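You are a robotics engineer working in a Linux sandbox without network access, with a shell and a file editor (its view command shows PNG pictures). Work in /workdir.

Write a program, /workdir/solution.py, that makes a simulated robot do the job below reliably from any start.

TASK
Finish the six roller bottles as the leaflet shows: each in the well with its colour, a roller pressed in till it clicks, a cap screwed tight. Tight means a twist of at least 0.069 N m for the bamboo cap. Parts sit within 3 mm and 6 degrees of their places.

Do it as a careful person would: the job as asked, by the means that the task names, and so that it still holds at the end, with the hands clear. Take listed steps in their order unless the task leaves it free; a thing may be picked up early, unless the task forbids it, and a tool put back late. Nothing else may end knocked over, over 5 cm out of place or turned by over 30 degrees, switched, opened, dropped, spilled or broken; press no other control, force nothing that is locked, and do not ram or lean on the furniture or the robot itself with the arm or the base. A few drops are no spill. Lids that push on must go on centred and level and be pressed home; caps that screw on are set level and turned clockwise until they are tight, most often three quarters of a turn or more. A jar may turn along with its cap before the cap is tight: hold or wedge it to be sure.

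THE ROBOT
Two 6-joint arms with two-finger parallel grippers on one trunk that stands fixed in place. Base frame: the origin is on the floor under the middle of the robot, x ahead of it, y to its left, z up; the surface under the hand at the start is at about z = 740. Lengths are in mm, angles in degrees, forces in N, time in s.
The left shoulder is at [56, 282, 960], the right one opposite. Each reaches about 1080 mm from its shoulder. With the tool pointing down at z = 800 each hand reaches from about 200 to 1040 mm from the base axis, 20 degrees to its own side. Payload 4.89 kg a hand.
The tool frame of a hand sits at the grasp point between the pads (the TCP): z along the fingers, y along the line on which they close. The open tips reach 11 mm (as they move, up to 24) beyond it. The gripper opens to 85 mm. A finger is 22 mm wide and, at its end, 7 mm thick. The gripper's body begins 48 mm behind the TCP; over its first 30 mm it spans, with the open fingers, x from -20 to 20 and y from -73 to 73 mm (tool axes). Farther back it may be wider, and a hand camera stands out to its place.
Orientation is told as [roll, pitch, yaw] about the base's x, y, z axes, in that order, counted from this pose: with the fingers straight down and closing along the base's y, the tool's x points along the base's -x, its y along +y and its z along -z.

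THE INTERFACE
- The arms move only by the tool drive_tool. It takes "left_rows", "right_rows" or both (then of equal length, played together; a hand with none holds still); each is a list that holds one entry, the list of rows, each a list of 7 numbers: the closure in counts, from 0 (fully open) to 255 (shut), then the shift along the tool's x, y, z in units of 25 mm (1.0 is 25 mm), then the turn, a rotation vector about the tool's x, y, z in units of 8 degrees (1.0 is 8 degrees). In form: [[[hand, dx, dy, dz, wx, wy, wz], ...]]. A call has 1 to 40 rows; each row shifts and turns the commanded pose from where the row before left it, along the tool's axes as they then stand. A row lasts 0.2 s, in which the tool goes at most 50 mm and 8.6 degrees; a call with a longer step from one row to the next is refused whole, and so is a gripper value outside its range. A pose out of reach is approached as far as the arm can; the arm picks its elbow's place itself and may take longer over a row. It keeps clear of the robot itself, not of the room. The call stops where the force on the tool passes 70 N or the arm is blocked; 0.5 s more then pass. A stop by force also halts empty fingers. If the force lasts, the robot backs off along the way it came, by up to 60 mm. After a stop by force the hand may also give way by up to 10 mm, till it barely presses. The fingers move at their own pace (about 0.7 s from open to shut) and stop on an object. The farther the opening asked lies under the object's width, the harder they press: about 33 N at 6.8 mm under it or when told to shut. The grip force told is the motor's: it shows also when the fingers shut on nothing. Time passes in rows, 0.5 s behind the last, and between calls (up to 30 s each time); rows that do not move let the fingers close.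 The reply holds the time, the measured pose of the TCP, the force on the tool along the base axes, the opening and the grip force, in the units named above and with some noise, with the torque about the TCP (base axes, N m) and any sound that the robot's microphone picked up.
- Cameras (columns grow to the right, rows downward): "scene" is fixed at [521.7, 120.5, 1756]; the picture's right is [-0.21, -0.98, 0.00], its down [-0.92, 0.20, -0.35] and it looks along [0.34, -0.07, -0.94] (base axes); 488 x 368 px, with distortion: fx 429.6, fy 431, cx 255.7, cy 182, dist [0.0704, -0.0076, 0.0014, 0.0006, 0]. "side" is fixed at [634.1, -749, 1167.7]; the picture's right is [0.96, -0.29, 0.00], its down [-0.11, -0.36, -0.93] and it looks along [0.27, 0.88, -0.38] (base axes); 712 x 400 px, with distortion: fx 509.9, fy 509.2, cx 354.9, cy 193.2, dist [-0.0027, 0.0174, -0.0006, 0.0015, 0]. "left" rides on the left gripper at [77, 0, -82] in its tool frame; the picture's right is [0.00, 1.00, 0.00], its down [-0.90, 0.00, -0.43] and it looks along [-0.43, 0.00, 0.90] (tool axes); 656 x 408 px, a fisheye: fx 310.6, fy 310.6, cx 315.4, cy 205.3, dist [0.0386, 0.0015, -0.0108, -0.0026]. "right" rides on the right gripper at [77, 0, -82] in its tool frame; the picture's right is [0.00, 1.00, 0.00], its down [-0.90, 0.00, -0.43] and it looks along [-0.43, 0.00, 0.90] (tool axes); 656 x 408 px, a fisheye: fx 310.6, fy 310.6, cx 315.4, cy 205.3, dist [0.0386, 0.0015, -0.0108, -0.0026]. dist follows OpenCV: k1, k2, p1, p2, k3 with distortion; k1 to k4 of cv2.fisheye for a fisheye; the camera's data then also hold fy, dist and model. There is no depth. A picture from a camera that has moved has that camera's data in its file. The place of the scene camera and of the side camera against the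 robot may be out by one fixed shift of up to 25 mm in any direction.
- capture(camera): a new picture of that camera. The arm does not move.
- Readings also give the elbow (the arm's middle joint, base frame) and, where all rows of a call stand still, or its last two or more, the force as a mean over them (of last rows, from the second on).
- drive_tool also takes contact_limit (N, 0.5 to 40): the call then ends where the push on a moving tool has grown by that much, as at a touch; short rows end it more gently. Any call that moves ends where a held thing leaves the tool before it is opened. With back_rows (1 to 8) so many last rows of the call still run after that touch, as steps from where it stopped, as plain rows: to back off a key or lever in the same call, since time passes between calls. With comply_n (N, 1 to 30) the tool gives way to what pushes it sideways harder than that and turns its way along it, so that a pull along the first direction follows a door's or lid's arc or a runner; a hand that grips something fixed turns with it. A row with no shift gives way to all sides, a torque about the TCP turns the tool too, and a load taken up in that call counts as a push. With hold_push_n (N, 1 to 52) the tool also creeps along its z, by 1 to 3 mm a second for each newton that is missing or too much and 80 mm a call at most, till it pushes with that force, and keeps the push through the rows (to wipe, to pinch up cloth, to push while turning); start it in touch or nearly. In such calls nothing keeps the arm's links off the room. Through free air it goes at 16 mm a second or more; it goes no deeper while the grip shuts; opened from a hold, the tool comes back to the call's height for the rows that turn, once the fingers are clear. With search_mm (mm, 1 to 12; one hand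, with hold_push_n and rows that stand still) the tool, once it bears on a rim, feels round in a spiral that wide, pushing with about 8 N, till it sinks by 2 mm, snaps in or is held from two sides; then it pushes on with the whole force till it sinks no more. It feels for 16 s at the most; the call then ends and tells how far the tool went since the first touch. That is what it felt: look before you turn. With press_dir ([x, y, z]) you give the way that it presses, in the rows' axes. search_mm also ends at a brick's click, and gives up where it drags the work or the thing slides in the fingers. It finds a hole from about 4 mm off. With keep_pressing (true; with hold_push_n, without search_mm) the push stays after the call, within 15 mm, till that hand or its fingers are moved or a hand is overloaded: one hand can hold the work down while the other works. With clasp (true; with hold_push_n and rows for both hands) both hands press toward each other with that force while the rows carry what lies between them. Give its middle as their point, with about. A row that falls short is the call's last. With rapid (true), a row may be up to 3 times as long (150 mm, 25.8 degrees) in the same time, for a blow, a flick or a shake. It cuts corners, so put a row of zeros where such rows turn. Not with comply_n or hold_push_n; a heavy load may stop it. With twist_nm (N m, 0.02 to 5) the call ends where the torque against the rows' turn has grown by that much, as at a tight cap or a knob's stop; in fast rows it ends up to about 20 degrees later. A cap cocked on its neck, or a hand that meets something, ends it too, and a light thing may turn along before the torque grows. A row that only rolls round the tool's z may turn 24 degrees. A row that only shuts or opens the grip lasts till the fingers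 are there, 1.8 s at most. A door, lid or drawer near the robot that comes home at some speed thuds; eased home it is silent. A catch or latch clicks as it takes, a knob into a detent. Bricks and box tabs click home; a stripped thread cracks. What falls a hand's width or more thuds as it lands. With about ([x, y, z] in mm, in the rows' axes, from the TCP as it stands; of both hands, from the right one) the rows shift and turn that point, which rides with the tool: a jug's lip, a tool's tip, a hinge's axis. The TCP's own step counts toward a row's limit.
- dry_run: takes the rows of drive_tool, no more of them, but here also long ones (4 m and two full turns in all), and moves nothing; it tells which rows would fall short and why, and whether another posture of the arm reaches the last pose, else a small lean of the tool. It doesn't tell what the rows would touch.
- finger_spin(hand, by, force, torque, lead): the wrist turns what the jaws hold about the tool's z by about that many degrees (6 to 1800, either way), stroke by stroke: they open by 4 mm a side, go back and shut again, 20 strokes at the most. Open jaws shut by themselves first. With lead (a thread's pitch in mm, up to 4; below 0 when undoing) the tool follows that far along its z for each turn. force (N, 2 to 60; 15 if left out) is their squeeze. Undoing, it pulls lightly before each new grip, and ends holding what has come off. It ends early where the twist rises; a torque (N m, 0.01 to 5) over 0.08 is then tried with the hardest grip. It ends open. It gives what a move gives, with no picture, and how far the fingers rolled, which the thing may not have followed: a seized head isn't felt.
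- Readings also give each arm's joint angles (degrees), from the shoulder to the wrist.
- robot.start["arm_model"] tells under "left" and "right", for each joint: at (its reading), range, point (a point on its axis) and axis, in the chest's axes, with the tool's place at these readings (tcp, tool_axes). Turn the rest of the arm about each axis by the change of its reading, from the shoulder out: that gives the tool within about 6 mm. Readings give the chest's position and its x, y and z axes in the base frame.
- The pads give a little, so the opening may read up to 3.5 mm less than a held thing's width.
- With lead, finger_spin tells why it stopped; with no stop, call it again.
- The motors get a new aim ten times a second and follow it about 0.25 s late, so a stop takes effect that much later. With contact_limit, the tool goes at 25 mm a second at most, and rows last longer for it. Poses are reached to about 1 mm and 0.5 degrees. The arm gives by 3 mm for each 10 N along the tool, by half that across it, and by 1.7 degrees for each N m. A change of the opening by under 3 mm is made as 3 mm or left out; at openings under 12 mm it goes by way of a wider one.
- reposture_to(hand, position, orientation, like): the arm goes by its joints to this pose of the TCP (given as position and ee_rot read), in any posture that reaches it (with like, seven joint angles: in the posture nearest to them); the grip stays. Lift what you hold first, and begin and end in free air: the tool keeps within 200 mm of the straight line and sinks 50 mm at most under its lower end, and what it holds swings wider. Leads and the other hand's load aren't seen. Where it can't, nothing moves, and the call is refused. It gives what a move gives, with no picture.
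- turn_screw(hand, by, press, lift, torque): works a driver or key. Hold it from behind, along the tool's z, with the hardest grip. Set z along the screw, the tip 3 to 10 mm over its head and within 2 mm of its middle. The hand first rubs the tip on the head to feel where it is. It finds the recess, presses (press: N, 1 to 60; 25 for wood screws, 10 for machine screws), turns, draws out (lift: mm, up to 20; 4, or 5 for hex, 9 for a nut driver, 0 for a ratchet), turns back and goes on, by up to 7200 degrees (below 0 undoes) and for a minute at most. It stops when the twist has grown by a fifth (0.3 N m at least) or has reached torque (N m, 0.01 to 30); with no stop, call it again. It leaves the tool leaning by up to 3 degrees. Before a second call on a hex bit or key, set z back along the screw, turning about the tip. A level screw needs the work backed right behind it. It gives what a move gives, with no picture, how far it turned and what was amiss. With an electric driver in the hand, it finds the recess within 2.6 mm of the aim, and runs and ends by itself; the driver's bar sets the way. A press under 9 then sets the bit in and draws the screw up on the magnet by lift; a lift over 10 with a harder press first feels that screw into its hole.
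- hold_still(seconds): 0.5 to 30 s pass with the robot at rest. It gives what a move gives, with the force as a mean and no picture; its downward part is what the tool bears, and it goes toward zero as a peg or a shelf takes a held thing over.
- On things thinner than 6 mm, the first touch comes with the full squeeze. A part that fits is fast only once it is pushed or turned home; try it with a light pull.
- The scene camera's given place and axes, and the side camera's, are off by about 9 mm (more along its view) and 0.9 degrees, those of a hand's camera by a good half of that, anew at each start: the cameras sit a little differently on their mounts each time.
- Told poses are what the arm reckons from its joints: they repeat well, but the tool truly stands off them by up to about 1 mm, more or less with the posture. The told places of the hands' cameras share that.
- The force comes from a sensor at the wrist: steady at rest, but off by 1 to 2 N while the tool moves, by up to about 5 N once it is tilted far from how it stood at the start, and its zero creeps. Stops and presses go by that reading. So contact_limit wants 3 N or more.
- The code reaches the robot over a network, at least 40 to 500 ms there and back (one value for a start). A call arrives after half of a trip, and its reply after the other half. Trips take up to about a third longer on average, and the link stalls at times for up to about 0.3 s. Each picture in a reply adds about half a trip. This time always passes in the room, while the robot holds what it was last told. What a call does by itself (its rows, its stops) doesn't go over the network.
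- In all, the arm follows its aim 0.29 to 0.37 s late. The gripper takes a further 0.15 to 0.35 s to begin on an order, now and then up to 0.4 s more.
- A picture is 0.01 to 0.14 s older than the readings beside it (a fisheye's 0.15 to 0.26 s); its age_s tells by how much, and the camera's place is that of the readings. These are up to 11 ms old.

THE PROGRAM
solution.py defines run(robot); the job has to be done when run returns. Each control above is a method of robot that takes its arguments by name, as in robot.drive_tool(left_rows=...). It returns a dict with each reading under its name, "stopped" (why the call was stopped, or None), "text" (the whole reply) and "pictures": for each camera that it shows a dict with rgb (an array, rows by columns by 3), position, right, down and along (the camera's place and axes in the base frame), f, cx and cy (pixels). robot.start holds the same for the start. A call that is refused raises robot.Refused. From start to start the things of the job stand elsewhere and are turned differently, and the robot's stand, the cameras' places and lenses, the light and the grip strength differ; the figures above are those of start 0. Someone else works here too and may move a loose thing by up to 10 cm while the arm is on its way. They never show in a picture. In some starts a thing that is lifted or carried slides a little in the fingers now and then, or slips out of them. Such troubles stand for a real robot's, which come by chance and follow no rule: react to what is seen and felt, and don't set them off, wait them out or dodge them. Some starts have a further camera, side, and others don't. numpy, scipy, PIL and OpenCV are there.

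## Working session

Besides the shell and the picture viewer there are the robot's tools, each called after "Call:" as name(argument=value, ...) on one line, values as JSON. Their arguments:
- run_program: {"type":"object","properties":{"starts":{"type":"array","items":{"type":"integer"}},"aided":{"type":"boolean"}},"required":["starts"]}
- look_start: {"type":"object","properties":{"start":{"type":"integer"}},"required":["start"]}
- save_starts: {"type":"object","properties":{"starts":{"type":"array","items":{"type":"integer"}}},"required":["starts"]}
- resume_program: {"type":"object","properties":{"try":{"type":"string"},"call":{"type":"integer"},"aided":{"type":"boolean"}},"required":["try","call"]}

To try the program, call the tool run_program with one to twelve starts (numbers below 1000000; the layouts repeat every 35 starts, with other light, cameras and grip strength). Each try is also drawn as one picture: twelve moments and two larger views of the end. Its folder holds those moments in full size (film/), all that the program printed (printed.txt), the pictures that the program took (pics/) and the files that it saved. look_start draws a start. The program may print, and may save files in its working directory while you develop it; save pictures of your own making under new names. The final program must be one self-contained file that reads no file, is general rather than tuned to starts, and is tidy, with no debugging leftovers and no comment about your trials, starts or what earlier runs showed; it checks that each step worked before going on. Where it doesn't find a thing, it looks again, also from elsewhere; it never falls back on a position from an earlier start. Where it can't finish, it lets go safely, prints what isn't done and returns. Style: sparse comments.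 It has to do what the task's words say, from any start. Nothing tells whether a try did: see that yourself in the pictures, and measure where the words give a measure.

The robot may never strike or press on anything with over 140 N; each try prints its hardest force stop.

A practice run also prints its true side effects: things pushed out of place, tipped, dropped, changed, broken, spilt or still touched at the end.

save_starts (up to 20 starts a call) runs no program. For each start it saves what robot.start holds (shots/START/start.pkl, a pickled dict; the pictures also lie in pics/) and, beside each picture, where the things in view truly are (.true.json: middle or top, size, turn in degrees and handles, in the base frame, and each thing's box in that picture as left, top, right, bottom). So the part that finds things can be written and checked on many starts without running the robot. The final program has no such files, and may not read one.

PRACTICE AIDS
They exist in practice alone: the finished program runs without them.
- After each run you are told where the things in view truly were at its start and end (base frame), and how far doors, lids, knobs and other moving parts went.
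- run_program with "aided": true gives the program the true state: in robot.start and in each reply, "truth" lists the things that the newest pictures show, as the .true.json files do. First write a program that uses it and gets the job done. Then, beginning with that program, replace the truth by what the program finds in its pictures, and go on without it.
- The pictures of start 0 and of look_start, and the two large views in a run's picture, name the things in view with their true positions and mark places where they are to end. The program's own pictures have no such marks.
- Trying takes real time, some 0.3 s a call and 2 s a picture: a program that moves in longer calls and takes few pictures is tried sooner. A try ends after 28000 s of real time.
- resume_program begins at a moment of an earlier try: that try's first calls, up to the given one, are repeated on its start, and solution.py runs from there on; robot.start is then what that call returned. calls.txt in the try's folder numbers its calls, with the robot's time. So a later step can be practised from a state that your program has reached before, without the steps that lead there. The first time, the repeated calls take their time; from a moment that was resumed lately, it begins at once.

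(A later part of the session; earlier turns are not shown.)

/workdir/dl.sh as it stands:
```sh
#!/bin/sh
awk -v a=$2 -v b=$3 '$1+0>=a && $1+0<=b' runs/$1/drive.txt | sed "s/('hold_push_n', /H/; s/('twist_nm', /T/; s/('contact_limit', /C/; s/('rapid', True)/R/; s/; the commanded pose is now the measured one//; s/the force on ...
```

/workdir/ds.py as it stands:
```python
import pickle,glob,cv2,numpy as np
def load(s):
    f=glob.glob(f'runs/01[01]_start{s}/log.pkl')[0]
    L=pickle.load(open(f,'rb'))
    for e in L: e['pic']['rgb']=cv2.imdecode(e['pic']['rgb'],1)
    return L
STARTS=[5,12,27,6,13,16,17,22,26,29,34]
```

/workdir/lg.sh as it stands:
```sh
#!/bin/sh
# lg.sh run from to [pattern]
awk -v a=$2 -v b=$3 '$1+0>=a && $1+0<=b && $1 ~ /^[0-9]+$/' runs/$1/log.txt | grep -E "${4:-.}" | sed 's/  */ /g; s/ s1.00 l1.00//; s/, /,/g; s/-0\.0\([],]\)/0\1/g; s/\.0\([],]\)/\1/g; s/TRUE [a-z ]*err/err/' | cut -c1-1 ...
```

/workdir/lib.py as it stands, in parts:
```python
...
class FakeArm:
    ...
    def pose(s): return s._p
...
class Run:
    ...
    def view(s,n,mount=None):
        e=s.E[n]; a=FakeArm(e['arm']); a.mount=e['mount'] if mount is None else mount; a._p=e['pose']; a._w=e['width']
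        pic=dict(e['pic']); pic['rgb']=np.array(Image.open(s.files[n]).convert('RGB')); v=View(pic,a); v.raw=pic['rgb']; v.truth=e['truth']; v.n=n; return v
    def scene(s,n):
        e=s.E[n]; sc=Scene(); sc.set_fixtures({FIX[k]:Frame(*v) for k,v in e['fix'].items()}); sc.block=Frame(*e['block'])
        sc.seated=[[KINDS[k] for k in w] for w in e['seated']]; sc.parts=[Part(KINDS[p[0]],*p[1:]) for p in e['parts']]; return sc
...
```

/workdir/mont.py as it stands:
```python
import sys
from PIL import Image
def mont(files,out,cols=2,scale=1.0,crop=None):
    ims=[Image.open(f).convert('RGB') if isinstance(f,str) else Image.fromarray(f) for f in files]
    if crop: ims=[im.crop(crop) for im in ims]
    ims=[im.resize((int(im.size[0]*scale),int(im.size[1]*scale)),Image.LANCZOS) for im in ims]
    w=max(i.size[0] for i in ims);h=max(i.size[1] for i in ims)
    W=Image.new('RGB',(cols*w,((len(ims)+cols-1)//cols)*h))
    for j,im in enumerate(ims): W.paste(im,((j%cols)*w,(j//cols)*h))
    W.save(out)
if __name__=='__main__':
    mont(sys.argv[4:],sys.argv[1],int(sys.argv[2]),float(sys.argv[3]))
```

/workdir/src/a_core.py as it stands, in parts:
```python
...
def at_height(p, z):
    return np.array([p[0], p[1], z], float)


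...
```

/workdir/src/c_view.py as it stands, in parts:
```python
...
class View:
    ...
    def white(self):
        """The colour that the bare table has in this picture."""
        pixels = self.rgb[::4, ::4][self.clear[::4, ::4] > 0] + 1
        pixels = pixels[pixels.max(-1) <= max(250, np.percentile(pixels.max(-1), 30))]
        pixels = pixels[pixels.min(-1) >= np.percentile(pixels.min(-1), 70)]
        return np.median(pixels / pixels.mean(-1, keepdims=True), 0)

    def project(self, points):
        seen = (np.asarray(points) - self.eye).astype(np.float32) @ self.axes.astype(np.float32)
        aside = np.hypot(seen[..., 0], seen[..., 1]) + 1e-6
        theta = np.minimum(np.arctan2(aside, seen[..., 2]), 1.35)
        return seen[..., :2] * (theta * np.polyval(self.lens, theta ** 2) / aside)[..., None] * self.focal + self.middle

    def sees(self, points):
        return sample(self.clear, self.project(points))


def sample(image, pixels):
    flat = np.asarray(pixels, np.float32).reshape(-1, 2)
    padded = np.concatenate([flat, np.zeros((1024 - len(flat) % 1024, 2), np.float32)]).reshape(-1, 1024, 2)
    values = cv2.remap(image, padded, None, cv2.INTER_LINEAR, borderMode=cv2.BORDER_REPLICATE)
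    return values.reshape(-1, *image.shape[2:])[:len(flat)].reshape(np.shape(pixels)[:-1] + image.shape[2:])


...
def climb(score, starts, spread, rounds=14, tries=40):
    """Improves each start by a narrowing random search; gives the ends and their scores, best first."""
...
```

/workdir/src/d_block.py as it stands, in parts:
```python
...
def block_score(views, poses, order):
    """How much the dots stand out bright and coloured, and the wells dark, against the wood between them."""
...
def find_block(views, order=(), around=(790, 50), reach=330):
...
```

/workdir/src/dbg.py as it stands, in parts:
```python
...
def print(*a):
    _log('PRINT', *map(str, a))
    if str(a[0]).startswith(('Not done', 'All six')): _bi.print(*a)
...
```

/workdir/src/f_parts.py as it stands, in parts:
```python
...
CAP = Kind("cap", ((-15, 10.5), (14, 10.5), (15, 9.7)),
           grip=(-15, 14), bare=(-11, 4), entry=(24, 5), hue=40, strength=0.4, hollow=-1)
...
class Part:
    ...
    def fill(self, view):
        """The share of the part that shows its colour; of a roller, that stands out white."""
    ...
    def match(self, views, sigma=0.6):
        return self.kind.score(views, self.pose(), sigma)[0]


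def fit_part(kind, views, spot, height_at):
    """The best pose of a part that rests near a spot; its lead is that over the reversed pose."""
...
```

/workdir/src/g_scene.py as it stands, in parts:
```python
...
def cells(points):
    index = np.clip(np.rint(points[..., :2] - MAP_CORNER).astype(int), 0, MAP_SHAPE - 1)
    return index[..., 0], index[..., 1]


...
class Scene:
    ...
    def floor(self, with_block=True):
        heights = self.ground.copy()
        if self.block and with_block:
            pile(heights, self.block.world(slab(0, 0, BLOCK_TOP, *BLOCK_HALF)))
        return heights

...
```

Call:
run_program(starts=[1,2,3,4,7,8,9,10,11,14,15,17], aided=true)

```text
start 1: the program ran to its end; ended at 1537 s after 848 calls; force stops 0; side effects: none; picture: runs/019_start1/film.png
truly, at the start (base frame, mm): bottle block middle [745.0, 157.0, 752.0], turned -157.0 degrees; purple roller bottle middle [991.0, 490.0, 750.0], turned 89.0 degrees; blue roller bottle middle [868.0, 304.0, 772.0], turned 15.0 degrees; green roller bottle middle [931.0, 547.0, 780.0], turned -106.0 degrees; yellow roller bottle middle [894.0, 291.0, 750.0], turned 180.0 degrees; orange roller bottle middle [923.0, 374.0, 780.0], turned -44.0 degrees; pink roller bottle middle [758.0, 563.0, 780.0], turned -145.0 degrees; steel roller middle [631.0, -123.0, 747.0], turned 48.0 degrees; bamboo cap middle [893.0, -95.0, 758.0], turned -20.0 degrees; steel roller middle [688.0, -39.0, 755.0], turned -11.0 degrees; bamboo cap middle [865.0, -14.0, 758.0], turned -51.0 degrees; steel roller middle [667.0, -65.0, 747.0], turned 134.0 degrees; bamboo cap middle [848.0, 26.0, 750.0], turned -27.0 degrees; steel roller middle [767.0, -232.0, 755.0], turned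 23.0 degrees; bamboo cap middle [757.0, -29.0, 758.0], turned -19.0 degrees; steel roller middle [895.0, -214.0, 755.0], turned 5.0 degrees
truly, at the end (base frame, mm): bottle block middle [742.0, 158.0, 752.0], turned -157.0 degrees; purple roller bottle middle [837.0, 190.0, 778.0], turned -9.0 degrees; blue roller bottle middle [800.0, 175.0, 778.0], turned -178.0 degrees; green roller bottle middle [763.0, 159.0, 778.0], turned 67.0 degrees; yellow roller bottle middle [727.0, 144.0, 778.0], turned -79.0 degrees; orange roller bottle middle [689.0, 128.0, 778.0], turned 100.0 degrees; pink roller bottle middle [653.0, 112.0, 778.0], turned 15.0 degrees; steel roller middle [727.0, 144.0, 814.0], turned -54.0 degrees; bamboo cap middle [763.0, 159.0, 815.0], turned 140.0 degrees; steel roller middle [837.0, 190.0, 814.0], turned 102.0 degrees; bamboo cap middle [689.0, 128.0, 815.0], turned -130.0 degrees; steel roller middle [763.0, 159.0, 814.0], turned 9.0 degrees; bamboo cap middle [653.0, 112.0, 815.0], turned 51.0 degrees; steel roller middle [800.0, 175.0, 814.0], turned 125.0 degrees; bamboo cap middle [837.0, 190.0, 815.0], turned -39.0 degrees; steel roller middle [689.0, 128.0, 814.0], turned -143.0 degrees
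All six bottles are finished.

start 2: the program ran to its end; ended at 86 s after 44 calls; force stops 0; side effects: none; picture: runs/019_start2/film.png
truly, at the start (base frame, mm): bottle block middle [813.0, 117.0, 752.0], turned -66.0 degrees; purple roller bottle middle [954.0, 336.0, 772.0], turned -79.0 degrees; blue roller bottle middle [756.0, 296.0, 780.0], turned 144.0 degrees; green roller bottle middle [891.0, 400.0, 780.0], turned -131.0 degrees; yellow roller bottle middle [862.0, 516.0, 780.0], turned 60.0 degrees; orange roller bottle middle [910.0, 472.0, 780.0], turned -117.0 degrees; pink roller bottle middle [843.0, 310.0, 780.0], turned 22.0 degrees; steel roller middle [743.0, -126.0, 755.0], turned 3.0 degrees; bamboo cap middle [800.0, -181.0, 758.0], turned -173.0 degrees; steel roller middle [715.0, -20.0, 747.0], turned -17.0 degrees; bamboo cap middle [831.0, -16.0, 750.0], turned -135.0 degrees; steel roller middle [652.0, -255.0, 747.0], turned -168.0 degrees; bamboo cap middle [934.0, -87.0, 758.0], turned -111.0 degrees; steel roller middle [916.0, -133.0, 755.0], turned 123.0 degrees; bamboo cap middle [987.0, -247.0, 750.0], turned -136.0 degrees; steel roller middle [850.0, -272.0, 755.0], turned 37.0 degrees
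truly, at the end (base frame, mm): bottle block middle [813.0, 117.0, 752.0], turned -66.0 degrees; purple roller bottle middle [954.0, 336.0, 772.0], turned -79.0 degrees; blue roller bottle middle [756.0, 296.0, 780.0], turned 144.0 degrees; green roller bottle middle [891.0, 400.0, 780.0], turned -131.0 degrees; yellow roller bottle middle [862.0, 516.0, 780.0], turned 60.0 degrees; orange roller bottle middle [910.0, 472.0, 780.0], turned -117.0 degrees; pink roller bottle middle [843.0, 310.0, 780.0], turned 22.0 degrees; steel roller middle [743.0, -126.0, 755.0], turned 3.0 degrees; bamboo cap middle [800.0, -181.0, 758.0], turned -173.0 degrees; steel roller middle [715.0, -20.0, 747.0], turned -17.0 degrees; bamboo cap middle [831.0, -16.0, 750.0], turned -135.0 degrees; steel roller middle [652.0, -255.0, 747.0], turned -168.0 degrees; bamboo cap middle [934.0, -87.0, 758.0], turned -111.0 degrees; steel roller middle [916.0, -133.0, 755.0], turned 123.0 degrees; bamboo cap middle [987.0, -247.0, 750.0], turned -136.0 degrees; steel roller middle [850.0, -272.0, 755.0], turned 37.0 degrees
Not done: all six bottles

start 3: the program ran to its end; ended at 1711 s after 904 calls; force stops 0; side effects: none; picture: runs/019_start3/film.png
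truly, at the start (base frame, mm): bottle block middle [749.0, 142.0, 752.0], turned -157.0 degrees; purple roller bottle middle [770.0, 332.0, 780.0], turned 8.0 degrees; blue roller bottle middle [819.0, 385.0, 780.0], turned -38.0 degrees; green roller bottle middle [931.0, 390.0, 780.0], turned -32.0 degrees; yellow roller bottle middle [789.0, 601.0, 750.0], turned 180.0 degrees; orange roller bottle middle [899.0, 352.0, 780.0], turned 89.0 degrees; pink roller bottle middle [911.0, 502.0, 780.0], turned 131.0 degrees; steel roller middle [695.0, -41.0, 755.0], turned 153.0 degrees; bamboo cap middle [861.0, -248.0, 758.0], turned -16.0 degrees; steel roller middle [688.0, -102.0, 755.0], turned 27.0 degrees; bamboo cap middle [831.0, 12.0, 750.0], turned 90.0 degrees; steel roller middle [748.0, -177.0, 755.0], turned 34.0 degrees; bamboo cap middle [791.0, -26.0, 758.0], turned 176.0 degrees; steel roller middle [862.0, -196.0, 755.0], turned 63.0 degrees; bamboo cap middle [927.0, -73.0, 758.0], turned -118.0 degrees; steel roller middle [745.0, -248.0, 755.0], turned 134.0 degrees
truly, at the end (base frame, mm): bottle block middle [749.0, 141.0, 752.0], turned -158.0 degrees; purple roller bottle middle [844.0, 173.0, 778.0], turned -145.0 degrees; blue roller bottle middle [807.0, 157.0, 778.0], turned 128.0 degrees; green roller bottle middle [770.0, 142.0, 778.0], turned 126.0 degrees; yellow roller bottle middle [733.0, 128.0, 778.0], turned 9.0 degrees; orange roller bottle middle [696.0, 111.0, 778.0], turned -137.0 degrees; pink roller bottle middle [659.0, 96.0, 778.0], turned -104.0 degrees; steel roller middle [807.0, 157.0, 814.0], turned 114.0 degrees; bamboo cap middle [696.0, 111.0, 815.0], turned 156.0 degrees; steel roller middle [844.0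, 173.0, 814.0], turned 180.0 degrees; bamboo cap middle [733.0, 128.0, 815.0], turned 134.0 degrees; steel roller middle [659.0, 96.0, 814.0], turned -99.0 degrees; bamboo cap middle [844.0, 173.0, 815.0], turned 99.0 degrees; steel roller middle [733.0, 128.0, 814.0], turned -125.0 degrees; bamboo cap middle [659.0, 96.0, 815.0], turned 153.0 degrees; steel roller middle [770.0, 142.0, 814.0], turned 85.0 degrees
All six bottles are finished.

start 4: the program ran to its end; ended at 1907 s after 988 calls; force stops 0; side effects: none; picture: runs/019_start4/film.png
truly, at the start (base frame, mm): bottle block middle [840.0, 157.0, 752.0], turned -34.0 degrees; purple roller bottle middle [893.0, 344.0, 780.0], turned 138.0 degrees; blue roller bottle middle [813.0, 497.0, 780.0], turned -159.0 degrees; green roller bottle middle [981.0, 393.0, 750.0], turned -92.0 degrees; yellow roller bottle middle [766.0, 322.0, 780.0], turned -135.0 degrees; orange roller bottle middle [770.0, 548.0, 780.0], turned -19.0 degrees; pink roller bottle middle [892.0, 485.0, 780.0], turned -114.0 degrees; steel roller middle [745.0, -237.0, 755.0], turned 46.0 degrees; bamboo cap middle [756.0, -17.0, 758.0], turned 53.0 degrees; steel roller middle [662.0, -131.0, 747.0], turned 133.0 degrees; bamboo cap middle [749.0, -185.0, 758.0], turned -11.0 degrees; steel roller middle [690.0, -117.0, 755.0], turned 25.0 degrees; bamboo cap middle [937.0, -271.0, 750.0], turned -66.0 degrees; steel roller middle [807.0, -125.0, 755.0], turned 32.0 degrees; bamboo cap middle [841.0, -224.0, 758.0], turned 44.0 degrees; steel roller middle [783.0, -208.0, 755.0], turned 74.0 degrees
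truly, at the end (base frame, mm): bottle block middle [838.0, 154.0, 752.0], turned -34.0 degrees; purple roller bottle middle [760.0, 217.0, 778.0], turned 81.0 degrees; blue roller bottle middle [793.0, 193.0, 778.0], turned 98.0 degrees; green roller bottle middle [825.0, 171.0, 778.0], turned -82.0 degrees; yellow roller bottle middle [858.0, 148.0, 778.0], turned 125.0 degrees; orange roller bottle middle [891.0, 126.0, 778.0], turned -119.0 degrees; pink roller bottle middle [924.0, 103.0, 778.0], turned 168.0 degrees; steel roller middle [793.0, 193.0, 814.0], turned -59.0 degrees; bamboo cap middle [793.0, 193.0, 815.0], turned -109.0 degrees; steel roller middle [760.0, 217.0, 814.0], turned 75.0 degrees; bamboo cap middle [760.0, 217.0, 815.0], turned 124.0 degrees; steel roller middle [891.0, 126.0, 814.0], turned -7.0 degrees; bamboo cap middle [891.0, 126.0, 815.0], turned -16.0 degrees; steel roller middle [825.0, 171.0, 814.0], turned 168.0 degrees; bamboo cap middle [858.0, 148.0, 815.0], turned -105.0 degrees; steel roller middle [858.0, 148.0, 814.0], turned -7.0 degrees
All six bottles are finished.

start 7: the program ran to its end; ended at 1663 s after 875 calls; force stops 0; side effects: none; picture: runs/019_start7/film.png
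truly, at the start (base frame, mm): bottle block middle [836.0, 196.0, 752.0], turned 150.0 degrees; purple roller bottle middle [796.0, 336.0, 780.0], turned -107.0 degrees; blue roller bottle middle [911.0, 572.0, 772.0], turned 114.0 degrees; green roller bottle middle [820.0, 527.0, 780.0], turned -165.0 degrees; yellow roller bottle middle [818.0, 421.0, 780.0], turned -111.0 degrees; orange roller bottle middle [905.0, 322.0, 780.0], turned -43.0 degrees; pink roller bottle middle [960.0, 444.0, 780.0], turned -141.0 degrees; steel roller middle [703.0, -18.0, 755.0], turned 121.0 degrees; bamboo cap middle [959.0, -133.0, 754.0], turned -26.0 degrees; steel roller middle [668.0, -80.0, 747.0], turned 142.0 degrees; bamboo cap middle [878.0, -14.0, 758.0], turned 55.0 degrees; steel roller middle [638.0, -54.0, 747.0], turned -148.0 degrees; bamboo cap middle [928.0, -224.0, 758.0], turned 60.0 degrees; steel roller middle [760.0, -216.0, 755.0], turned -74.0 degrees; bamboo cap middle [782.0, -18.0, 758.0], turned -109.0 degrees; steel roller middle [752.0, -163.0, 755.0], turned 29.0 degrees
truly, at the end (base frame, mm): bottle block middle [836.0, 198.0, 752.0], turned 150.0 degrees; purple roller bottle middle [919.0, 143.0, 778.0], turned -131.0 degrees; blue roller bottle middle [885.0, 163.0, 778.0], turned 3.0 degrees; green roller bottle middle [850.0, 182.0, 778.0], turned 114.0 degrees; yellow roller bottle middle [815.0, 202.0, 778.0], turned -29.0 degrees; orange roller bottle middle [781.0, 223.0, 778.0], turned -85.0 degrees; pink roller bottle middle [746.0, 242.0, 778.0], turned 139.0 degrees; steel roller middle [919.0, 143.0, 814.0], turned -136.0 degrees; bamboo cap middle [781.0, 223.0, 815.0], turned -111.0 degrees; steel roller middle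 [781.0, 223.0, 814.0], turned -47.0 degrees; bamboo cap middle [885.0, 163.0, 815.0], turned 87.0 degrees; steel roller middle [885.0, 163.0, 814.0], turned -71.0 degrees; bamboo cap middle [815.0, 202.0, 815.0], turned 122.0 degrees; steel roller middle [815.0, 202.0, 814.0], turned -18.0 degrees; bamboo cap middle [919.0, 143.0, 815.0], turned -95.0 degrees; steel roller middle [850.0, 182.0, 814.0], turned 63.0 degrees
All six bottles are finished.

start 8: the program ran to its end; ended at 3529 s after 2275 calls; force stops 0; side effects: none; picture: runs/019_start8/film.png
truly, at the start (base frame, mm): bottle block middle [872.0, 100.0, 752.0], turned -90.0 degrees; purple roller bottle middle [747.0, 537.0, 750.0], turned 1.0 degrees; blue roller bottle middle [886.0, 286.0, 780.0], turned -7.0 degrees; green roller bottle middle [809.0, 467.0, 780.0], turned -10.0 degrees; yellow roller bottle middle [870.0, 468.0, 780.0], turned -33.0 degrees; orange roller bottle middle [978.0, 440.0, 750.0], turned 93.0 degrees; pink roller bottle middle [799.0, 374.0, 780.0], turned -122.0 degrees; steel roller middle [621.0, -38.0, 747.0], turned 172.0 degrees; bamboo cap middle [784.0, -258.0, 758.0], turned 98.0 degrees; steel roller middle [706.0, -305.0, 747.0], turned 11.0 degrees; bamboo cap middle [808.0, -138.0, 758.0], turned 94.0 degrees; steel roller middle [673.0, -259.0, 747.0], turned -136.0 degrees; bamboo cap middle [853.0, -277.0, 758.0], turned 165.0 degrees; steel roller middle [976.0, -139.0, 747.0], turned -44.0 degrees; bamboo cap middle [819.0, -60.0, 758.0], turned 99.0 degrees; steel roller middle [964.0, -230.0, 747.0], turned -27.0 degrees
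truly, at the end (base frame, mm): bottle block middle [871.0, 99.0, 752.0], turned -91.0 degrees; purple roller bottle middle [879.0, 199.0, 778.0], turned 3.0 degrees; blue roller bottle middle [879.0, 159.0, 778.0], turned -161.0 degrees; green roller bottle middle [879.0, 119.0, 778.0], turned -154.0 degrees; yellow roller bottle middle [878.0, 79.0, 778.0], turned 168.0 degrees; orange roller bottle middle [570.0, 350.0, 750.0], turned 97.0 degrees; pink roller bottle middle [877.0, -1.0, 778.0], turned -173.0 degrees; steel roller middle [879.0, 119.0, 814.0], turned 20.0 degrees; bamboo cap middle [879.0, 119.0, 815.0], turned -123.0 degrees; steel roller middle [879.0, 159.0, 814.0], turned 144.0 degrees; bamboo cap middle [878.0, 79.0, 815.0], turned 153.0 degrees; steel roller middle [879.0, 199.0, 814.0], turned 120.0 degrees; bamboo cap middle [879.0, 159.0, 815.0], turned 157.0 degrees; steel roller middle [878.0, 79.0, 814.0], turned -74.0 degrees; bamboo cap middle [879.0, 199.0, 815.0], turned -130.0 degrees; steel roller middle [579.0, -270.0, 747.0], turned -94.0 degrees
Not done: orange bottle, seating; pink bottle, roller

start 9: the program ran to its end; ended at 1821 s after 893 calls; force stops 0; side effects: none; picture: runs/019_start9/film.png
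truly, at the start (base frame, mm): bottle block middle [825.0, 45.0, 752.0], turned -7.0 degrees; purple roller bottle middle [880.0, 207.0, 772.0], turned 81.0 degrees; blue roller bottle middle [936.0, 372.0, 780.0], turned -143.0 degrees; green roller bottle middle [801.0, 393.0, 780.0], turned -163.0 degrees; yellow roller bottle middle [929.0, 284.0, 780.0], turned -107.0 degrees; orange roller bottle middle [877.0, 473.0, 772.0], turned -164.0 degrees; pink roller bottle middle [768.0, 436.0, 780.0], turned -11.0 degrees; steel roller middle [667.0, -229.0, 747.0], turned 108.0 degrees; bamboo cap middle [915.0, -250.0, 758.0], turned -121.0 degrees; steel roller middle [667.0, -204.0, 747.0], turned 52.0 degrees; bamboo cap middle [921.0, -162.0, 758.0], turned 96.0 degrees; steel roller middle [710.0, -296.0, 755.0], turned -52.0 degrees; bamboo cap middle [761.0, -301.0, 758.0], turned 25.0 degrees; steel roller middle [819.0, -205.0, 755.0], turned -4.0 degrees; bamboo cap middle [753.0, -222.0, 758.0], turned -10.0 degrees; steel roller middle [815.0, -94.0, 755.0], turned -121.0 degrees
truly, at the end (base frame, mm): bottle block middle [825.0, 45.0, 752.0], turned -6.0 degrees; purple roller bottle middle [725.0, 63.0, 778.0], turned 78.0 degrees; blue roller bottle middle [766.0, 59.0, 778.0], turned 174.0 degrees; green roller bottle middle [805.0, 54.0, 778.0], turned -66.0 degrees; yellow roller bottle middle [845.0, 50.0, 778.0], turned -79.0 degrees; orange roller bottle middle [885.0, 46.0, 778.0], turned -139.0 degrees; pink roller bottle middle [924.0, 42.0, 778.0], turned -52.0 degrees; steel roller middle [725.0, 63.0, 814.0], turned 25.0 degrees; bamboo cap middle [805.0, 54.0, 815.0], turned -72.0 degrees; steel roller middle [885.0, 46.0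, 814.0], turned -107.0 degrees; bamboo cap middle [579.0, -270.0, 750.0], turned 90.0 degrees; steel roller middle [766.0, 59.0, 814.0], turned -94.0 degrees; bamboo cap middle [725.0, 63.0, 815.0], turned 175.0 degrees; steel roller middle [845.0, 50.0, 814.0], turned 6.0 degrees; bamboo cap middle [680.0, -273.0, 750.0], turned 0.0 degrees; steel roller middle [805.0, 54.0, 814.0], turned -38.0 degrees
Not done: yellow bottle, cap; orange bottle, cap

start 10: the program ran to its end; ended at 1815 s after 981 calls; force stops 0; side effects: none; picture: runs/019_start10/film.png
truly, at the start (base frame, mm): bottle block middle [820.0, 155.0, 752.0], turned 162.0 degrees; purple roller bottle middle [964.0, 394.0, 780.0], turned 36.0 degrees; blue roller bottle middle [964.0, 440.0, 780.0], turned 67.0 degrees; green roller bottle middle [885.0, 573.0, 772.0], turned -131.0 degrees; yellow roller bottle middle [865.0, 420.0, 780.0], turned -113.0 degrees; orange roller bottle middle [876.0, 478.0, 780.0], turned -161.0 degrees; pink roller bottle middle [935.0, 599.0, 750.0], turned -5.0 degrees; steel roller middle [774.0, -20.0, 755.0], turned -21.0 degrees; bamboo cap middle [1006.0, -204.0, 754.0], turned 31.0 degrees; steel roller middle [721.0, -47.0, 747.0], turned -17.0 degrees; bamboo cap middle [998.0, 11.0, 755.0], turned 87.0 degrees; steel roller middle [686.0, -125.0, 747.0], turned -36.0 degrees; bamboo cap middle [826.0, -11.0, 758.0], turned -99.0 degrees; steel roller middle [803.0, -85.0, 755.0], turned 12.0 degrees; bamboo cap middle [854.0, -152.0, 758.0], turned -18.0 degrees; steel roller middle [976.0, 9.0, 747.0], turned 57.0 degrees
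truly, at the end (base frame, mm): bottle block middle [820.0, 155.0, 752.0], turned 162.0 degrees; purple roller bottle middle [913.0, 118.0, 778.0], turned 64.0 degrees; blue roller bottle middle [875.0, 130.0, 778.0], turned -26.0 degrees; green roller bottle middle [837.0, 142.0, 778.0], turned -177.0 degrees; yellow roller bottle middle [799.0, 155.0, 778.0], turned -167.0 degrees; orange roller bottle middle [761.0, 167.0, 778.0], turned 151.0 degrees; pink roller bottle middle [723.0, 180.0, 778.0], turned -140.0 degrees; steel roller middle [913.0, 118.0, 814.0], turned -74.0 degrees; bamboo cap middle [761.0, 167.0, 815.0], turned 117.0 degrees; steel roller middle [837.0, 142.0, 814.0], turned 173.0 degrees; bamboo cap middle [723.0, 180.0, 815.0], turned 141.0 degrees; steel roller middle [761.0, 167.0, 814.0], turned -36.0 degrees; bamboo cap middle [913.0, 118.0, 815.0], turned -77.0 degrees; steel roller middle [723.0, 180.0, 814.0], turned -171.0 degrees; bamboo cap middle [875.0, 130.0, 815.0], turned 88.0 degrees; steel roller middle [799.0, 155.0, 814.0], turned 107.0 degrees
All six bottles are finished.

start 11: the program ran to its end; ended at 1552 s after 835 calls; force stops 0; side effects: none; picture: runs/019_start11/film.png
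truly, at the start (base frame, mm): bottle block middle [864.0, 112.0, 752.0], turned -54.0 degrees; purple roller bottle middle [850.0, 344.0, 780.0], turned 9.0 degrees; blue roller bottle middle [810.0, 509.0, 780.0], turned -160.0 degrees; green roller bottle middle [958.0, 419.0, 780.0], turned -169.0 degrees; yellow roller bottle middle [865.0, 240.0, 750.0], turned 173.0 degrees; orange roller bottle middle [972.0, 261.0, 772.0], turned -154.0 degrees; pink roller bottle middle [982.0, 468.0, 780.0], turned -123.0 degrees; steel roller middle [660.0, -183.0, 747.0], turned -148.0 degrees; bamboo cap middle [798.0, 13.0, 750.0], turned -79.0 degrees; steel roller middle [745.0, -254.0, 755.0], turned 154.0 degrees; bamboo cap middle [961.0, -308.0, 750.0], turned -72.0 degrees; steel roller middle [707.0, -231.0, 747.0], turned -36.0 degrees; bamboo cap middle [882.0, -276.0, 758.0], turned -95.0 degrees; steel roller middle [884.0, -148.0, 755.0], turned -52.0 degrees; bamboo cap middle [1019.0, -51.0, 750.0], turned 26.0 degrees; steel roller middle [982.0, -114.0, 755.0], turned -3.0 degrees
truly, at the end (base frame, mm): bottle block middle [865.0, 112.0, 752.0], turned -54.0 degrees; purple roller bottle middle [812.0, 198.0, 778.0], turned -40.0 degrees; blue roller bottle middle [835.0, 165.0, 778.0], turned 116.0 degrees; green roller bottle middle [859.0, 133.0, 778.0], turned 118.0 degrees; yellow roller bottle middle [883.0, 100.0, 778.0], turned -116.0 degrees; orange roller bottle middle [906.0, 68.0, 778.0], turned 72.0 degrees; pink roller bottle middle [930.0, 36.0, 778.0], turned 117.0 degrees; steel roller middle [835.0, 165.0, 814.0], turned 9.0 degrees; bamboo cap middle [812.0, 198.0, 815.0], turned 98.0 degrees; steel roller middle [812.0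, 198.0, 814.0], turned 102.0 degrees; bamboo cap middle [906.0, 68.0, 815.0], turned -92.0 degrees; steel roller middle [906.0, 68.0, 814.0], turned -135.0 degrees; bamboo cap middle [859.0, 133.0, 815.0], turned -133.0 degrees; steel roller middle [883.0, 100.0, 814.0], turned -135.0 degrees; bamboo cap middle [930.0, 36.0, 815.0], turned 86.0 degrees; steel roller middle [930.0, 36.0, 814.0], turned -135.0 degrees
All six bottles are finished.

start 14: the program ran to its end; ended at 1708 s after 941 calls; force stops 0; side effects: none; picture: runs/019_start14/film.png
truly, at the start (base frame, mm): bottle block middle [817.0, 87.0, 752.0], turned 179.0 degrees; purple roller bottle middle [937.0, 323.0, 780.0], turned 14.0 degrees; blue roller bottle middle [813.0, 288.0, 780.0], turned -105.0 degrees; green roller bottle middle [818.0, 411.0, 780.0], turned -108.0 degrees; yellow roller bottle middle [881.0, 232.0, 750.0], turned -1.0 degrees; orange roller bottle middle [956.0, 452.0, 772.0], turned -91.0 degrees; pink roller bottle middle [899.0, 411.0, 780.0], turned -133.0 degrees; steel roller middle [742.0, -138.0, 755.0], turned -21.0 degrees; bamboo cap middle [813.0, -194.0, 758.0], turned -16.0 degrees; steel roller middle [690.0, -167.0, 755.0], turned 87.0 degrees; bamboo cap middle [886.0, -64.0, 758.0], turned -37.0 degrees; steel roller middle [646.0, -225.0, 747.0], turned 124.0 degrees; bamboo cap middle [849.0, -280.0, 758.0], turned -98.0 degrees; steel roller middle [775.0, -70.0, 755.0], turned -32.0 degrees; bamboo cap middle [937.0, -133.0, 758.0], turned -144.0 degrees; steel roller middle [807.0, -308.0, 747.0], turned 180.0 degrees
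truly, at the end (base frame, mm): bottle block middle [816.0, 87.0, 752.0], turned 179.0 degrees; purple roller bottle middle [917.0, 78.0, 778.0], turned 27.0 degrees; blue roller bottle middle [876.0, 79.0, 778.0], turned 10.0 degrees; green roller bottle middle [836.0, 80.0, 778.0], turned -144.0 degrees; yellow roller bottle middle [796.0, 81.0, 778.0], turned -56.0 degrees; orange roller bottle middle [757.0, 82.0, 778.0], turned -124.0 degrees; pink roller bottle middle [717.0, 83.0, 778.0], turned -167.0 degrees; steel roller middle [717.0, 83.0, 814.0], turned -147.0 degrees; bamboo cap middle [876.0, 79.0, 815.0], turned 115.0 degrees; steel roller middle [917.0, 78.0, 814.0], turned -123.0 degrees; bamboo cap middle [796.0, 81.0, 815.0], turned 117.0 degrees; steel roller middle [876.0, 79.0, 814.0], turned 33.0 degrees; bamboo cap middle [836.0, 80.0, 815.0], turned 111.0 degrees; steel roller middle [836.0, 80.0, 814.0], turned 109.0 degrees; bamboo cap middle [757.0, 82.0, 815.0], turned -45.0 degrees; steel roller middle [757.0, 82.0, 814.0], turned -11.0 degrees
All six bottles are finished.

start 15: the program ran to its end; ended at 1598 s after 841 calls; force stops 0; side effects: none; picture: runs/019_start15/film.png
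truly, at the start (base frame, mm): bottle block middle [755.0, 146.0, 752.0], turned -155.0 degrees; purple roller bottle middle [979.0, 542.0, 750.0], turned -88.0 degrees; blue roller bottle middle [945.0, 370.0, 780.0], turned 159.0 degrees; green roller bottle middle [816.0, 399.0, 780.0], turned 85.0 degrees; yellow roller bottle middle [811.0, 289.0, 750.0], turned -176.0 degrees; orange roller bottle middle [753.0, 604.0, 750.0], turned 1.0 degrees; pink roller bottle middle [931.0, 328.0, 780.0], turned 8.0 degrees; steel roller middle [667.0, -66.0, 747.0], turned 89.0 degrees; bamboo cap middle [993.0, -77.0, 750.0], turned 151.0 degrees; steel roller middle [744.0, -100.0, 755.0], turned 147.0 degrees; bamboo cap middle [997.0, -125.0, 750.0], turned 159.0 degrees; steel roller middle [675.0, -45.0, 747.0], turned 6.0 degrees; bamboo cap middle [814.0, -285.0, 750.0], turned 158.0 degrees; steel roller middle [894.0, -37.0, 755.0], turned 108.0 degrees; bamboo cap middle [874.0, -134.0, 758.0], turned 96.0 degrees; steel roller middle [821.0, -251.0, 747.0], turned -78.0 degrees
truly, at the end (base frame, mm): bottle block middle [754.0, 148.0, 752.0], turned -154.0 degrees; purple roller bottle middle [846.0, 186.0, 778.0], turned 111.0 degrees; blue roller bottle middle [810.0, 169.0, 778.0], turned -70.0 degrees; green roller bottle middle [775.0, 151.0, 778.0], turned -104.0 degrees; yellow roller bottle middle [739.0, 134.0, 778.0], turned 152.0 degrees; orange roller bottle middle [702.0, 116.0, 778.0], turned -76.0 degrees; pink roller bottle middle [667.0, 98.0, 778.0], turned 169.0 degrees; steel roller middle [810.0, 169.0, 814.0], turned -70.0 degrees; bamboo cap middle [702.0, 116.0, 815.0], turned -139.0 degrees; steel roller middle [775.0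, 151.0, 814.0], turned -157.0 degrees; bamboo cap middle [667.0, 98.0, 815.0], turned -161.0 degrees; steel roller middle [846.0, 186.0, 814.0], turned 164.0 degrees; bamboo cap middle [810.0, 169.0, 815.0], turned 113.0 degrees; steel roller middle [702.0, 116.0, 814.0], turned -113.0 degrees; bamboo cap middle [775.0, 151.0, 815.0], turned 169.0 degrees; steel roller middle [739.0, 134.0, 814.0], turned 137.0 degrees
All six bottles are finished.

start 17: the program ran to its end; ended at 1588 s after 869 calls; force stops 0; side effects: none; picture: runs/019_start17/film.png
truly, at the start (base frame, mm): bottle block middle [796.0, 66.0, 752.0], turned -120.0 degrees; purple roller bottle middle [857.0, 461.0, 780.0], turned -104.0 degrees; blue roller bottle middle [789.0, 185.0, 750.0], turned -175.0 degrees; green roller bottle middle [986.0, 361.0, 750.0], turned -84.0 degrees; yellow roller bottle middle [951.0, 305.0, 780.0], turned -8.0 degrees; orange roller bottle middle [904.0, 276.0, 780.0], turned -86.0 degrees; pink roller bottle middle [902.0, 238.0, 780.0], turned -47.0 degrees; steel roller middle [724.0, -321.0, 755.0], turned -103.0 degrees; bamboo cap middle [863.0, -302.0, 758.0], turned 144.0 degrees; steel roller middle [692.0, -244.0, 755.0], turned -110.0 degrees; bamboo cap middle [860.0, -105.0, 758.0], turned -171.0 degrees; steel roller middle [637.0, -285.0, 747.0], turned 145.0 degrees; bamboo cap middle [936.0, -288.0, 758.0], turned 156.0 degrees; steel roller middle [943.0, -127.0, 755.0], turned -17.0 degrees; bamboo cap middle [903.0, -115.0, 758.0], turned 146.0 degrees; steel roller middle [899.0, -176.0, 755.0], turned 49.0 degrees
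truly, at the end (base frame, mm): bottle block middle [793.0, 67.0, 752.0], turned -119.0 degrees; purple roller bottle middle [847.0, 151.0, 778.0], turned 143.0 degrees; blue roller bottle middle [828.0, 117.0, 778.0], turned -105.0 degrees; green roller bottle middle [808.0, 81.0, 778.0], turned -75.0 degrees; yellow roller bottle middle [788.0, 47.0, 778.0], turned -18.0 degrees; orange roller bottle middle [770.0, 11.0, 778.0], turned -173.0 degrees; pink roller bottle middle [750.0, -24.0, 778.0], turned -176.0 degrees; steel roller middle [828.0, 117.0, 814.0], turned 147.0 degrees; bamboo cap middle [788.0, 47.0, 815.0], turned 168.0 degrees; steel roller middle [847.0, 151.0, 814.0], turned -124.0 degrees; bamboo cap middle [808.0, 81.0, 815.0], turned -155.0 degrees; steel roller middle [808.0, 81.0, 814.0], turned 32.0 degrees; bamboo cap middle [750.0, -24.0, 815.0], turned -161.0 degrees; steel roller middle [750.0, -24.0, 814.0], turned 141.0 degrees; bamboo cap middle [770.0, 11.0, 815.0], turned 147.0 degrees; steel roller middle [770.0, 11.0, 814.0], turned 126.0 degrees
All six bottles are finished.
```

```bash
cd /workdir; cat > pr.sh <<'E'
#!/bin/sh
for d in runs/$1_start*; do echo "== ${d##*_start}: $(grep -E 'PRINT|Traceback|HEARD [^s]' $d/log.txt | grep -v 'All six' | sed -E 's/ +/ /g; s/ PRINT//; s/ bottle,//; s/the //g; s/stopped in row [0-9]+ \([a-z]+ hand\): //; s/; commanded pose.*//' | cut -c1-75 | head -${2:-14} | tr '\n' ';')"; done
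E
chmod +x pr.sh; ./pr.sh 019 20
```

```text
== 1:  198 purple roller: roller is not in fingers; 309 yellow roller: there is no free way; 558 green cap: there is no free way; 595 green cap: cap did not go in;
== 10:  235 blue roller: there is no free way; 249 blue roller: fingers met something beside roller; 409 pink roller: fingers met something beside roller; 420 pink roller: fingers met something beside roller; 429 pink roller: fingers met something beside roller; 622 blue cap: cap is not tight yet;
== 11:  700 orange cap: cap is not tight yet;
== 14:  59 getting ready: right arm was stopped: held thing left tool; 274 green roller: roller is not in fingers; 338 yellow roller: roller is not in fingers; 358 yellow roller: fingers met something beside roller; 428 orange roller: roller did not go in; 469 pink roller: fingers met something beside roller; 480 pink roller: fingers met something beside roller;
== 15:  58 getting ready: fingers missed block;
== 17:  204 orange seating: no orange bottle was found;
== 2:  15 getting ready: block was not found; 24 getting ready: block was not found; 33 getting ready: block was not found; 42 getting ready: block was not found; 44 Not done: all six bottles;
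== 3:  292 yellow roller: fingers met something beside roller; 370 pink roller: fingers met something beside roller; 393 pink roller: fingers met something beside roller; 403 pink roller: fingers met something beside roller; 413 pink roller: fingers met something beside roller; 422 pink roller: fingers met something beside roller; 435 pink roller: fingers met something beside roller;
== 4:  200 purple roller: fingers met something beside roller; 281 green roller: there is no free way; 511 purple cap: cap is not tight yet; 700 green cap: cap is not tight yet;
== 7:  351 orange roller: roller did not go in;
== 8:  88 purple seating: purple bottle is not in fingers; 251 orange seating: orange bottle could not be taken right way round; 329 orange seating: orange bottle could not be taken right way round; 408 orange seating: orange bottle could not be taken right way round; 487 orange seating: orange bottle could not be taken right way round; 564 orange seating: orange bottle could not be taken right way round; 643 orange seating: orange bottle could not be taken right way round; 720 orange seating: orange bottle could not be taken right way round; 796 orange seating: orange bottle could not be taken right way round;1036 pink roller: roller could not be taken right way round;1111 pink roller: roller could not be taken right way round;1187 pink roller: roller could not be taken right way round;1262 pink roller: roller could not be taken right way round;1337 pink roller: roller could not be taken right way round;1413 pink roller: roller could not be taken right way round;1489 pink roller: roller could not be taken right way round;1564 pink roller: roller could not be taken right way round;1597 purple cap: cap did not go in;1637 purple cap: cap did not go in;1791 blue cap: cap is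 not tight yet;
== 9:  584 yellow cap: right arm fell short; 595 yellow cap: right arm fell short; 606 yellow cap: right arm fell short; 617 yellow cap: right arm fell short; 628 yellow cap: right arm fell short; 639 yellow cap: right arm fell short; 650 yellow cap: right arm fell short; 661 yellow cap: right arm fell short; 672 orange cap: right arm fell short; 683 orange cap: right arm fell short; 694 orange cap: right arm fell short; 705 orange cap: right arm fell short; 716 orange cap: right arm fell short; 727 orange cap: right arm fell short; 738 orange cap: right arm fell short; 749 orange cap: right arm fell short; 760 pink cap: right arm fell short; 771 pink cap: right arm fell short; 782 pink cap: right arm fell short; 793 pink cap: right arm fell short;
```

```bash
cd /workdir && ./lg.sh 019_start8 170 222 'pick <|=inspect|set_down' | head -9; ./lg.sh 019_start8 1040 1060 'pick <|=inspect|set_down' | head -4; echo; ./lg.sh 019_start9 572 597 | grep -v -E 'fetch|mount [0-9]| inspect <'; ./dl.sh 019_start9 576 585; ./lg.sh 019_start2 0 16
```

```text
 179 =inspect <orange bottle [977.4,439.3,750] ax[1,0.04,0] s0.42 l0.11> v51 err[-0.6,-0.7,0] tilt90
 179 pick <orange bottle [977.4,439.3,750] ax[1,0.04,0] s0.42 l0.11> G(m7.5 left [954.9,438.4,765.6] R[0,0,2] o32 b8.7 d0)
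 184 =pick <orange bottle [-22.3,0,15.6] ax[-1,0,0]> 19.60
 190 =set_down <orange bottle [570.4,350.3,750.4] ax[0.99,0.13,0] s0.20 l1.00>
 194 =inspect <orange bottle [570.8,349.9,750] ax[0.99,0.13,0] s0.39 l0.09> v53 err[-0.2,-1.1,0] tilt90
 194 pick <orange bottle [570.8,349.9,750] ax[0.99,0.13,0] s0.39 l0.09> G(m7.5 left [550.8,347.4,765.6] R[0,0,7] o32 b8.7 d0)
 199 =pick <orange bottle [-19.8,0,15.7] ax[-1,0,0]> 19.60
 204 =set_down <orange bottle [570.2,350,750.1] ax[0.99,0.13,0.01] s0.20 l1.00>
 208 =inspect <orange bottle [570.4,349.5,750] ax[0.99,0.13,0] s0.39 l0.09> v55 err[0.4,-0.5,0] tilt90
1041 =inspect <roller [579.9,-269.6,747] ax[-1,-0.01,-0.07] s0.26 l0.07> v182 err[0.9,0.4,0] tilt94
1041 pick <roller [579.9,-269.6,747] ax[-1,-0.01,-0.07] s0.26 l0.07> G(m7.1 right [580.5,-269.6,765.8] R[0,0,1] o27 b5.9 d0)
1046 =pick <roller [0.5,0,18.9] ax[1,0,0.07]> 13.60
1051 =set_down <roller [580.3,-269.4,746.8] ax[-1,0,-0.01] s0.20 l1.00>

 572 screw_cap 3
 576 =inspect <cap [921.3,-162.1,758.5] ax[0.99,0.12,0] s0.48 l0.08> v94 err[0.3,-0.1,0.5] tilt90
 576 pick <cap [921.3,-162.1,758.5] ax[0.99,0.12,0] s0.48 l0.08> G(m7.4 right [925.9,-161.6,773.8] R[0,-1,7] o33 b9.1 d0)
 579 =lower [925.9,-161.6,773.8] -0.35
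 581 INHAND [0,0.2,0.1] tilt-1 down [0,0,1]
 581 =pick <cap [5.2,0,14.8] ax[-1,0,0.02]> 20.40
 583 SLIP [-0.1,-0.1,-0.3] tilt2 down [0,0,1]
 584 !! set_down the right arm fell short
 584 PRINT yellow bottle,cap: the right arm fell short
 584 recover
 586 !! recover the right arm fell short
 586 recover
 590 !! set_down the right arm fell short
 590 recover
 592 !! recover the right arm fell short
 592 screw_cap 3
 595 !! set_down the right arm fell short
 595 PRINT yellow bottle,cap: the right arm fell short
 595 recover
 597 !! recover the right arm fell short
 597 recover
577 r n12 [R] [925.9,-162.0,813.8] [0.4,-0.8,6.9] [-0.3,-0.3,0.3] [0.04,-0.04,0.0] 32.8  
578 r n2 [] [925.9,-162.1,795.0] [-0.1,-1.0,6.4] [0.2,-0.1,0.5] [0.03,0.01,0.01] 32.8  
579 r n9 [C4)] [926.2,-161.6,773.4] [-0.1,-1.0,6.4] [0.0,-1.1,0.6] [0.16,0.0,0.01] 32.8  
580 r n1 [] [926.2,-161.6,773.3] [-0.1,-1.0,6.4] [-0.1,-1.3,0.7] [0.19,-0.02,0.01] 20.4  
581 r n4 [] [925.9,-161.6,804.0] [-0.1,-1.0,6.4] [-0.3,0.0,-0.6] [0.0,-0.05,-0.02] 20.4  
582 r n12 [] [585.4,-271.1,787.5] [0.0,-1.0,0.3] [0.3,0.0,0.2] [0.01,0.04,0.0] 20.4  
583 r n2 [] [586.8,-270.9,784.6] [0.1,-1.2,0.3] [-2.2,-1.0,24.2] [0.04,0.17,0.02] 20.0  
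584 r n2 [] [587.3,-270.8,784.4] [0.0,-1.2,-0.2] [-1.5,-3.8,47.4] [0.01,0.25,0.03] 20.0  
585 r n3 [] [586.4,-270.7,784.5] [0.1,-1.1,-0.2] [1.5,-3.1,23.7] [0.03,-0.01,0.02] 20.0  
 0 overview
 7 calibrate left
 15 !! calibrate the block was not found
 15 PRINT getting ready: the block was not found
 15 recover
 16 calibrate left
```

```bash
cd /workdir && ./lg.sh 019_start9 380 572 'inspect|set_down' | tail -22;  ./lg.sh 019_start9 795 830 'inspect|set_down|PRINT'; ./lg.sh 019_start8 800 1000 'roller.*(not|met)|set_down' | head
```

```text
 388 =set_down <cap [579.6,-269.9,750.7] ax[0,1,0] s0.20 l1.00>
 388 inspect <cap [579.6,-269.9,750.7] ax[0,1,0] s0.20 l1.00>
 392 =inspect None v78 None
 392 inspect <cap [761.9,-303.4,758.5] ax[-0.46,0.89,0] s0.38 l0.10>
 396 =inspect <cap [761.8,-303.5,758.5] ax[-0.44,0.9,0] s0.39 l0.06> v80 err[-0.2,0.5,0.5] tilt90
 450 inspect <cap [776.4,-352.4,750.5] ax[-0.94,0.35,0] s0.34 l0.03>
 455 =inspect <cap [775.5,-353.1,750.5] ax[-0.94,0.35,0] s0.40 l0.06> v84 
 511 inspect <cap [915,-248.8,758.5] ax[-0.85,0.52,0] s0.33 l0.04>
 515 =inspect <cap [916.3,-250.6,758.5] ax[-0.86,0.51,0] s0.45 l0.07> v89 err[0.3,-0.6,0.5] tilt90
 572 inspect <cap [920.6,-161.3,758.5] ax[-0.99,-0.1,0] s0.35 l0.01>
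 799 !! set_down the right arm fell short
 804 !! set_down the right arm fell short
 804 PRINT pink bottle,cap: the right arm fell short
 810 !! set_down the right arm fell short
 815 !! set_down the right arm fell short
 815 PRINT pink bottle,cap: the right arm fell short
 823 =set_down <cap [580.2,-270.2,749.8] ax[1,0,0] s0.20 l1.00>
 823 inspect <cap [927.2,-305.4,758.5] ax[-0.8,-0.6,0] s0.38 l0.04>
 827 =inspect <cap [926.7,-306.6,758.5] ax[-0.8,-0.6,0] s0.43 l0.05> v96 
 837 =set_down <roller [700.3,139.9,747.1] ax[0.97,-0.25,0] s0.20 l1.00>
 936 =set_down <roller [580.3,-270.3,746.8] ax[1,0,0] s0.20 l1.00>
 975 =set_down <roller [580.6,-270,747.1] ax[-1,0,0] s0.20 l1.00>
 989 =set_down <roller [580.5,-269.9,746.9] ax[-1,0,0] s0.20 l1.00>
```

```bash
cd /workdir && cat > t32.py <<'E'
from lib import *
r=Run('019_start2'); print([e['block'] for e in r.E[3:5]])
V=[r.view(n) for n in range(7)]
f=find_block(V[:3]); print(f.origin,f.yaw,block_score(V[:3],np.array([[*f.origin[:2],f.yaw],[813,117,-66]]),()))
print(climb(lambda q: block_score(V[:3], q, ()), [[813,117,-66]]*5, [5, 5, 3]))
for v in V[:3]: print(climb(lambda q: block_score([v], q, ()), [[813,117,-66]]*5, [8, 8, 3])[0][0],climb(lambda q: block_score([v], q, ()), [[813,117,-66]]*5, [8, 8, 3])[1][0])
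mont([V[n].raw for n in (0,1,2,4)],'v/a.png',2,.8)
E
python t32.py
```

```text
[(array([801.81056225, 124.4059528 ,   0.        ]), 293.18042909953226), (array([801.81056225, 124.4059528 ,   0.        ]), 293.18042909953226)]
[801.86174705 124.4388253    0.        ] 293.25118404500034 [ 0.83903298 -0.16449946]
(array([[801.92983463, 124.43883356, -66.77877771],
       [801.76051643, 124.426533  , -66.76967163],
       [801.79756597, 124.4818997 , -66.87367947],
       [801.8570356 , 124.30405402, -66.87572987],
       [801.82588958, 124.54367826, -66.90168214]]), array([0.83904561, 0.83896934, 0.83894194, 0.83892402, 0.83890724]))
[800.66831658 126.24640198 -66.52448506] 0.8559625517037501
[801.5241414  123.82415237 -66.69195024] 0.8527587201794303
[804.08137598 121.82623171 -66.95195288] 0.8650043475727488
```

View /workdir/v/a.png

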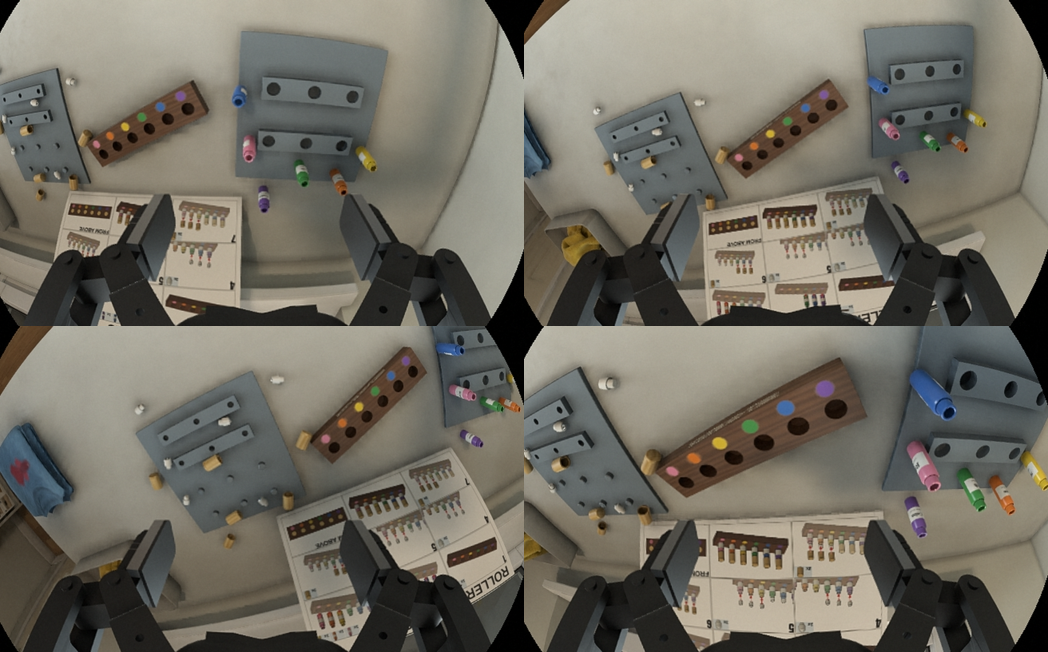

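```bash
cd /workdir && cat > t32.py <<'E'
from lib import *
r=Run('019_start9'); V=[r.view(n) for n in (77,78)]; sc=r.scene(77); H=sc.floor()
p=Part(CAP,[579.6,-269.9,750.7],[0,1,0])
print([t['centre'] for t in V[1].truth if 'bamboo' in t['name']])
f=fit_part(CAP,V,at_height(p.centre,740),lambda q:H[cells(q)]); print(f.centre,f.axis,f.score,f.match(V,2),[f.fill(v) for v in V])
for v in V: print(v.white(),sample(v.tint,v.project(f.centre)),sample(v.rgb,v.project(f.centre)),v.sees(f.centre))
mont([v.raw for v in V],'v/a.png',2,.8)
E
python t32.py
```

```text
[[916.0, -250.0, 758.0], [921.0, -162.0, 758.0], [762.0, -304.0, 758.0], [582.0, -270.0, 750.0]]
[ 581.16806463 -270.40391815  750.50000525] [-0.00711691  0.99997467 -0.        ] 0.33591385953847397 0.37892540975158623 [np.float64(0.65625), np.float64(0.6145833333333334)]
[0.99210924 1.0050822  1.0026622 ] [0.2159437  0.27186388] [254.42595 243.91273 169.5022 ] 1.0
[0.9922029 1.0033274 1.005205 ] [0.2770387  0.26106834] [253.09378 227.42764 159.55284] 1.0
```

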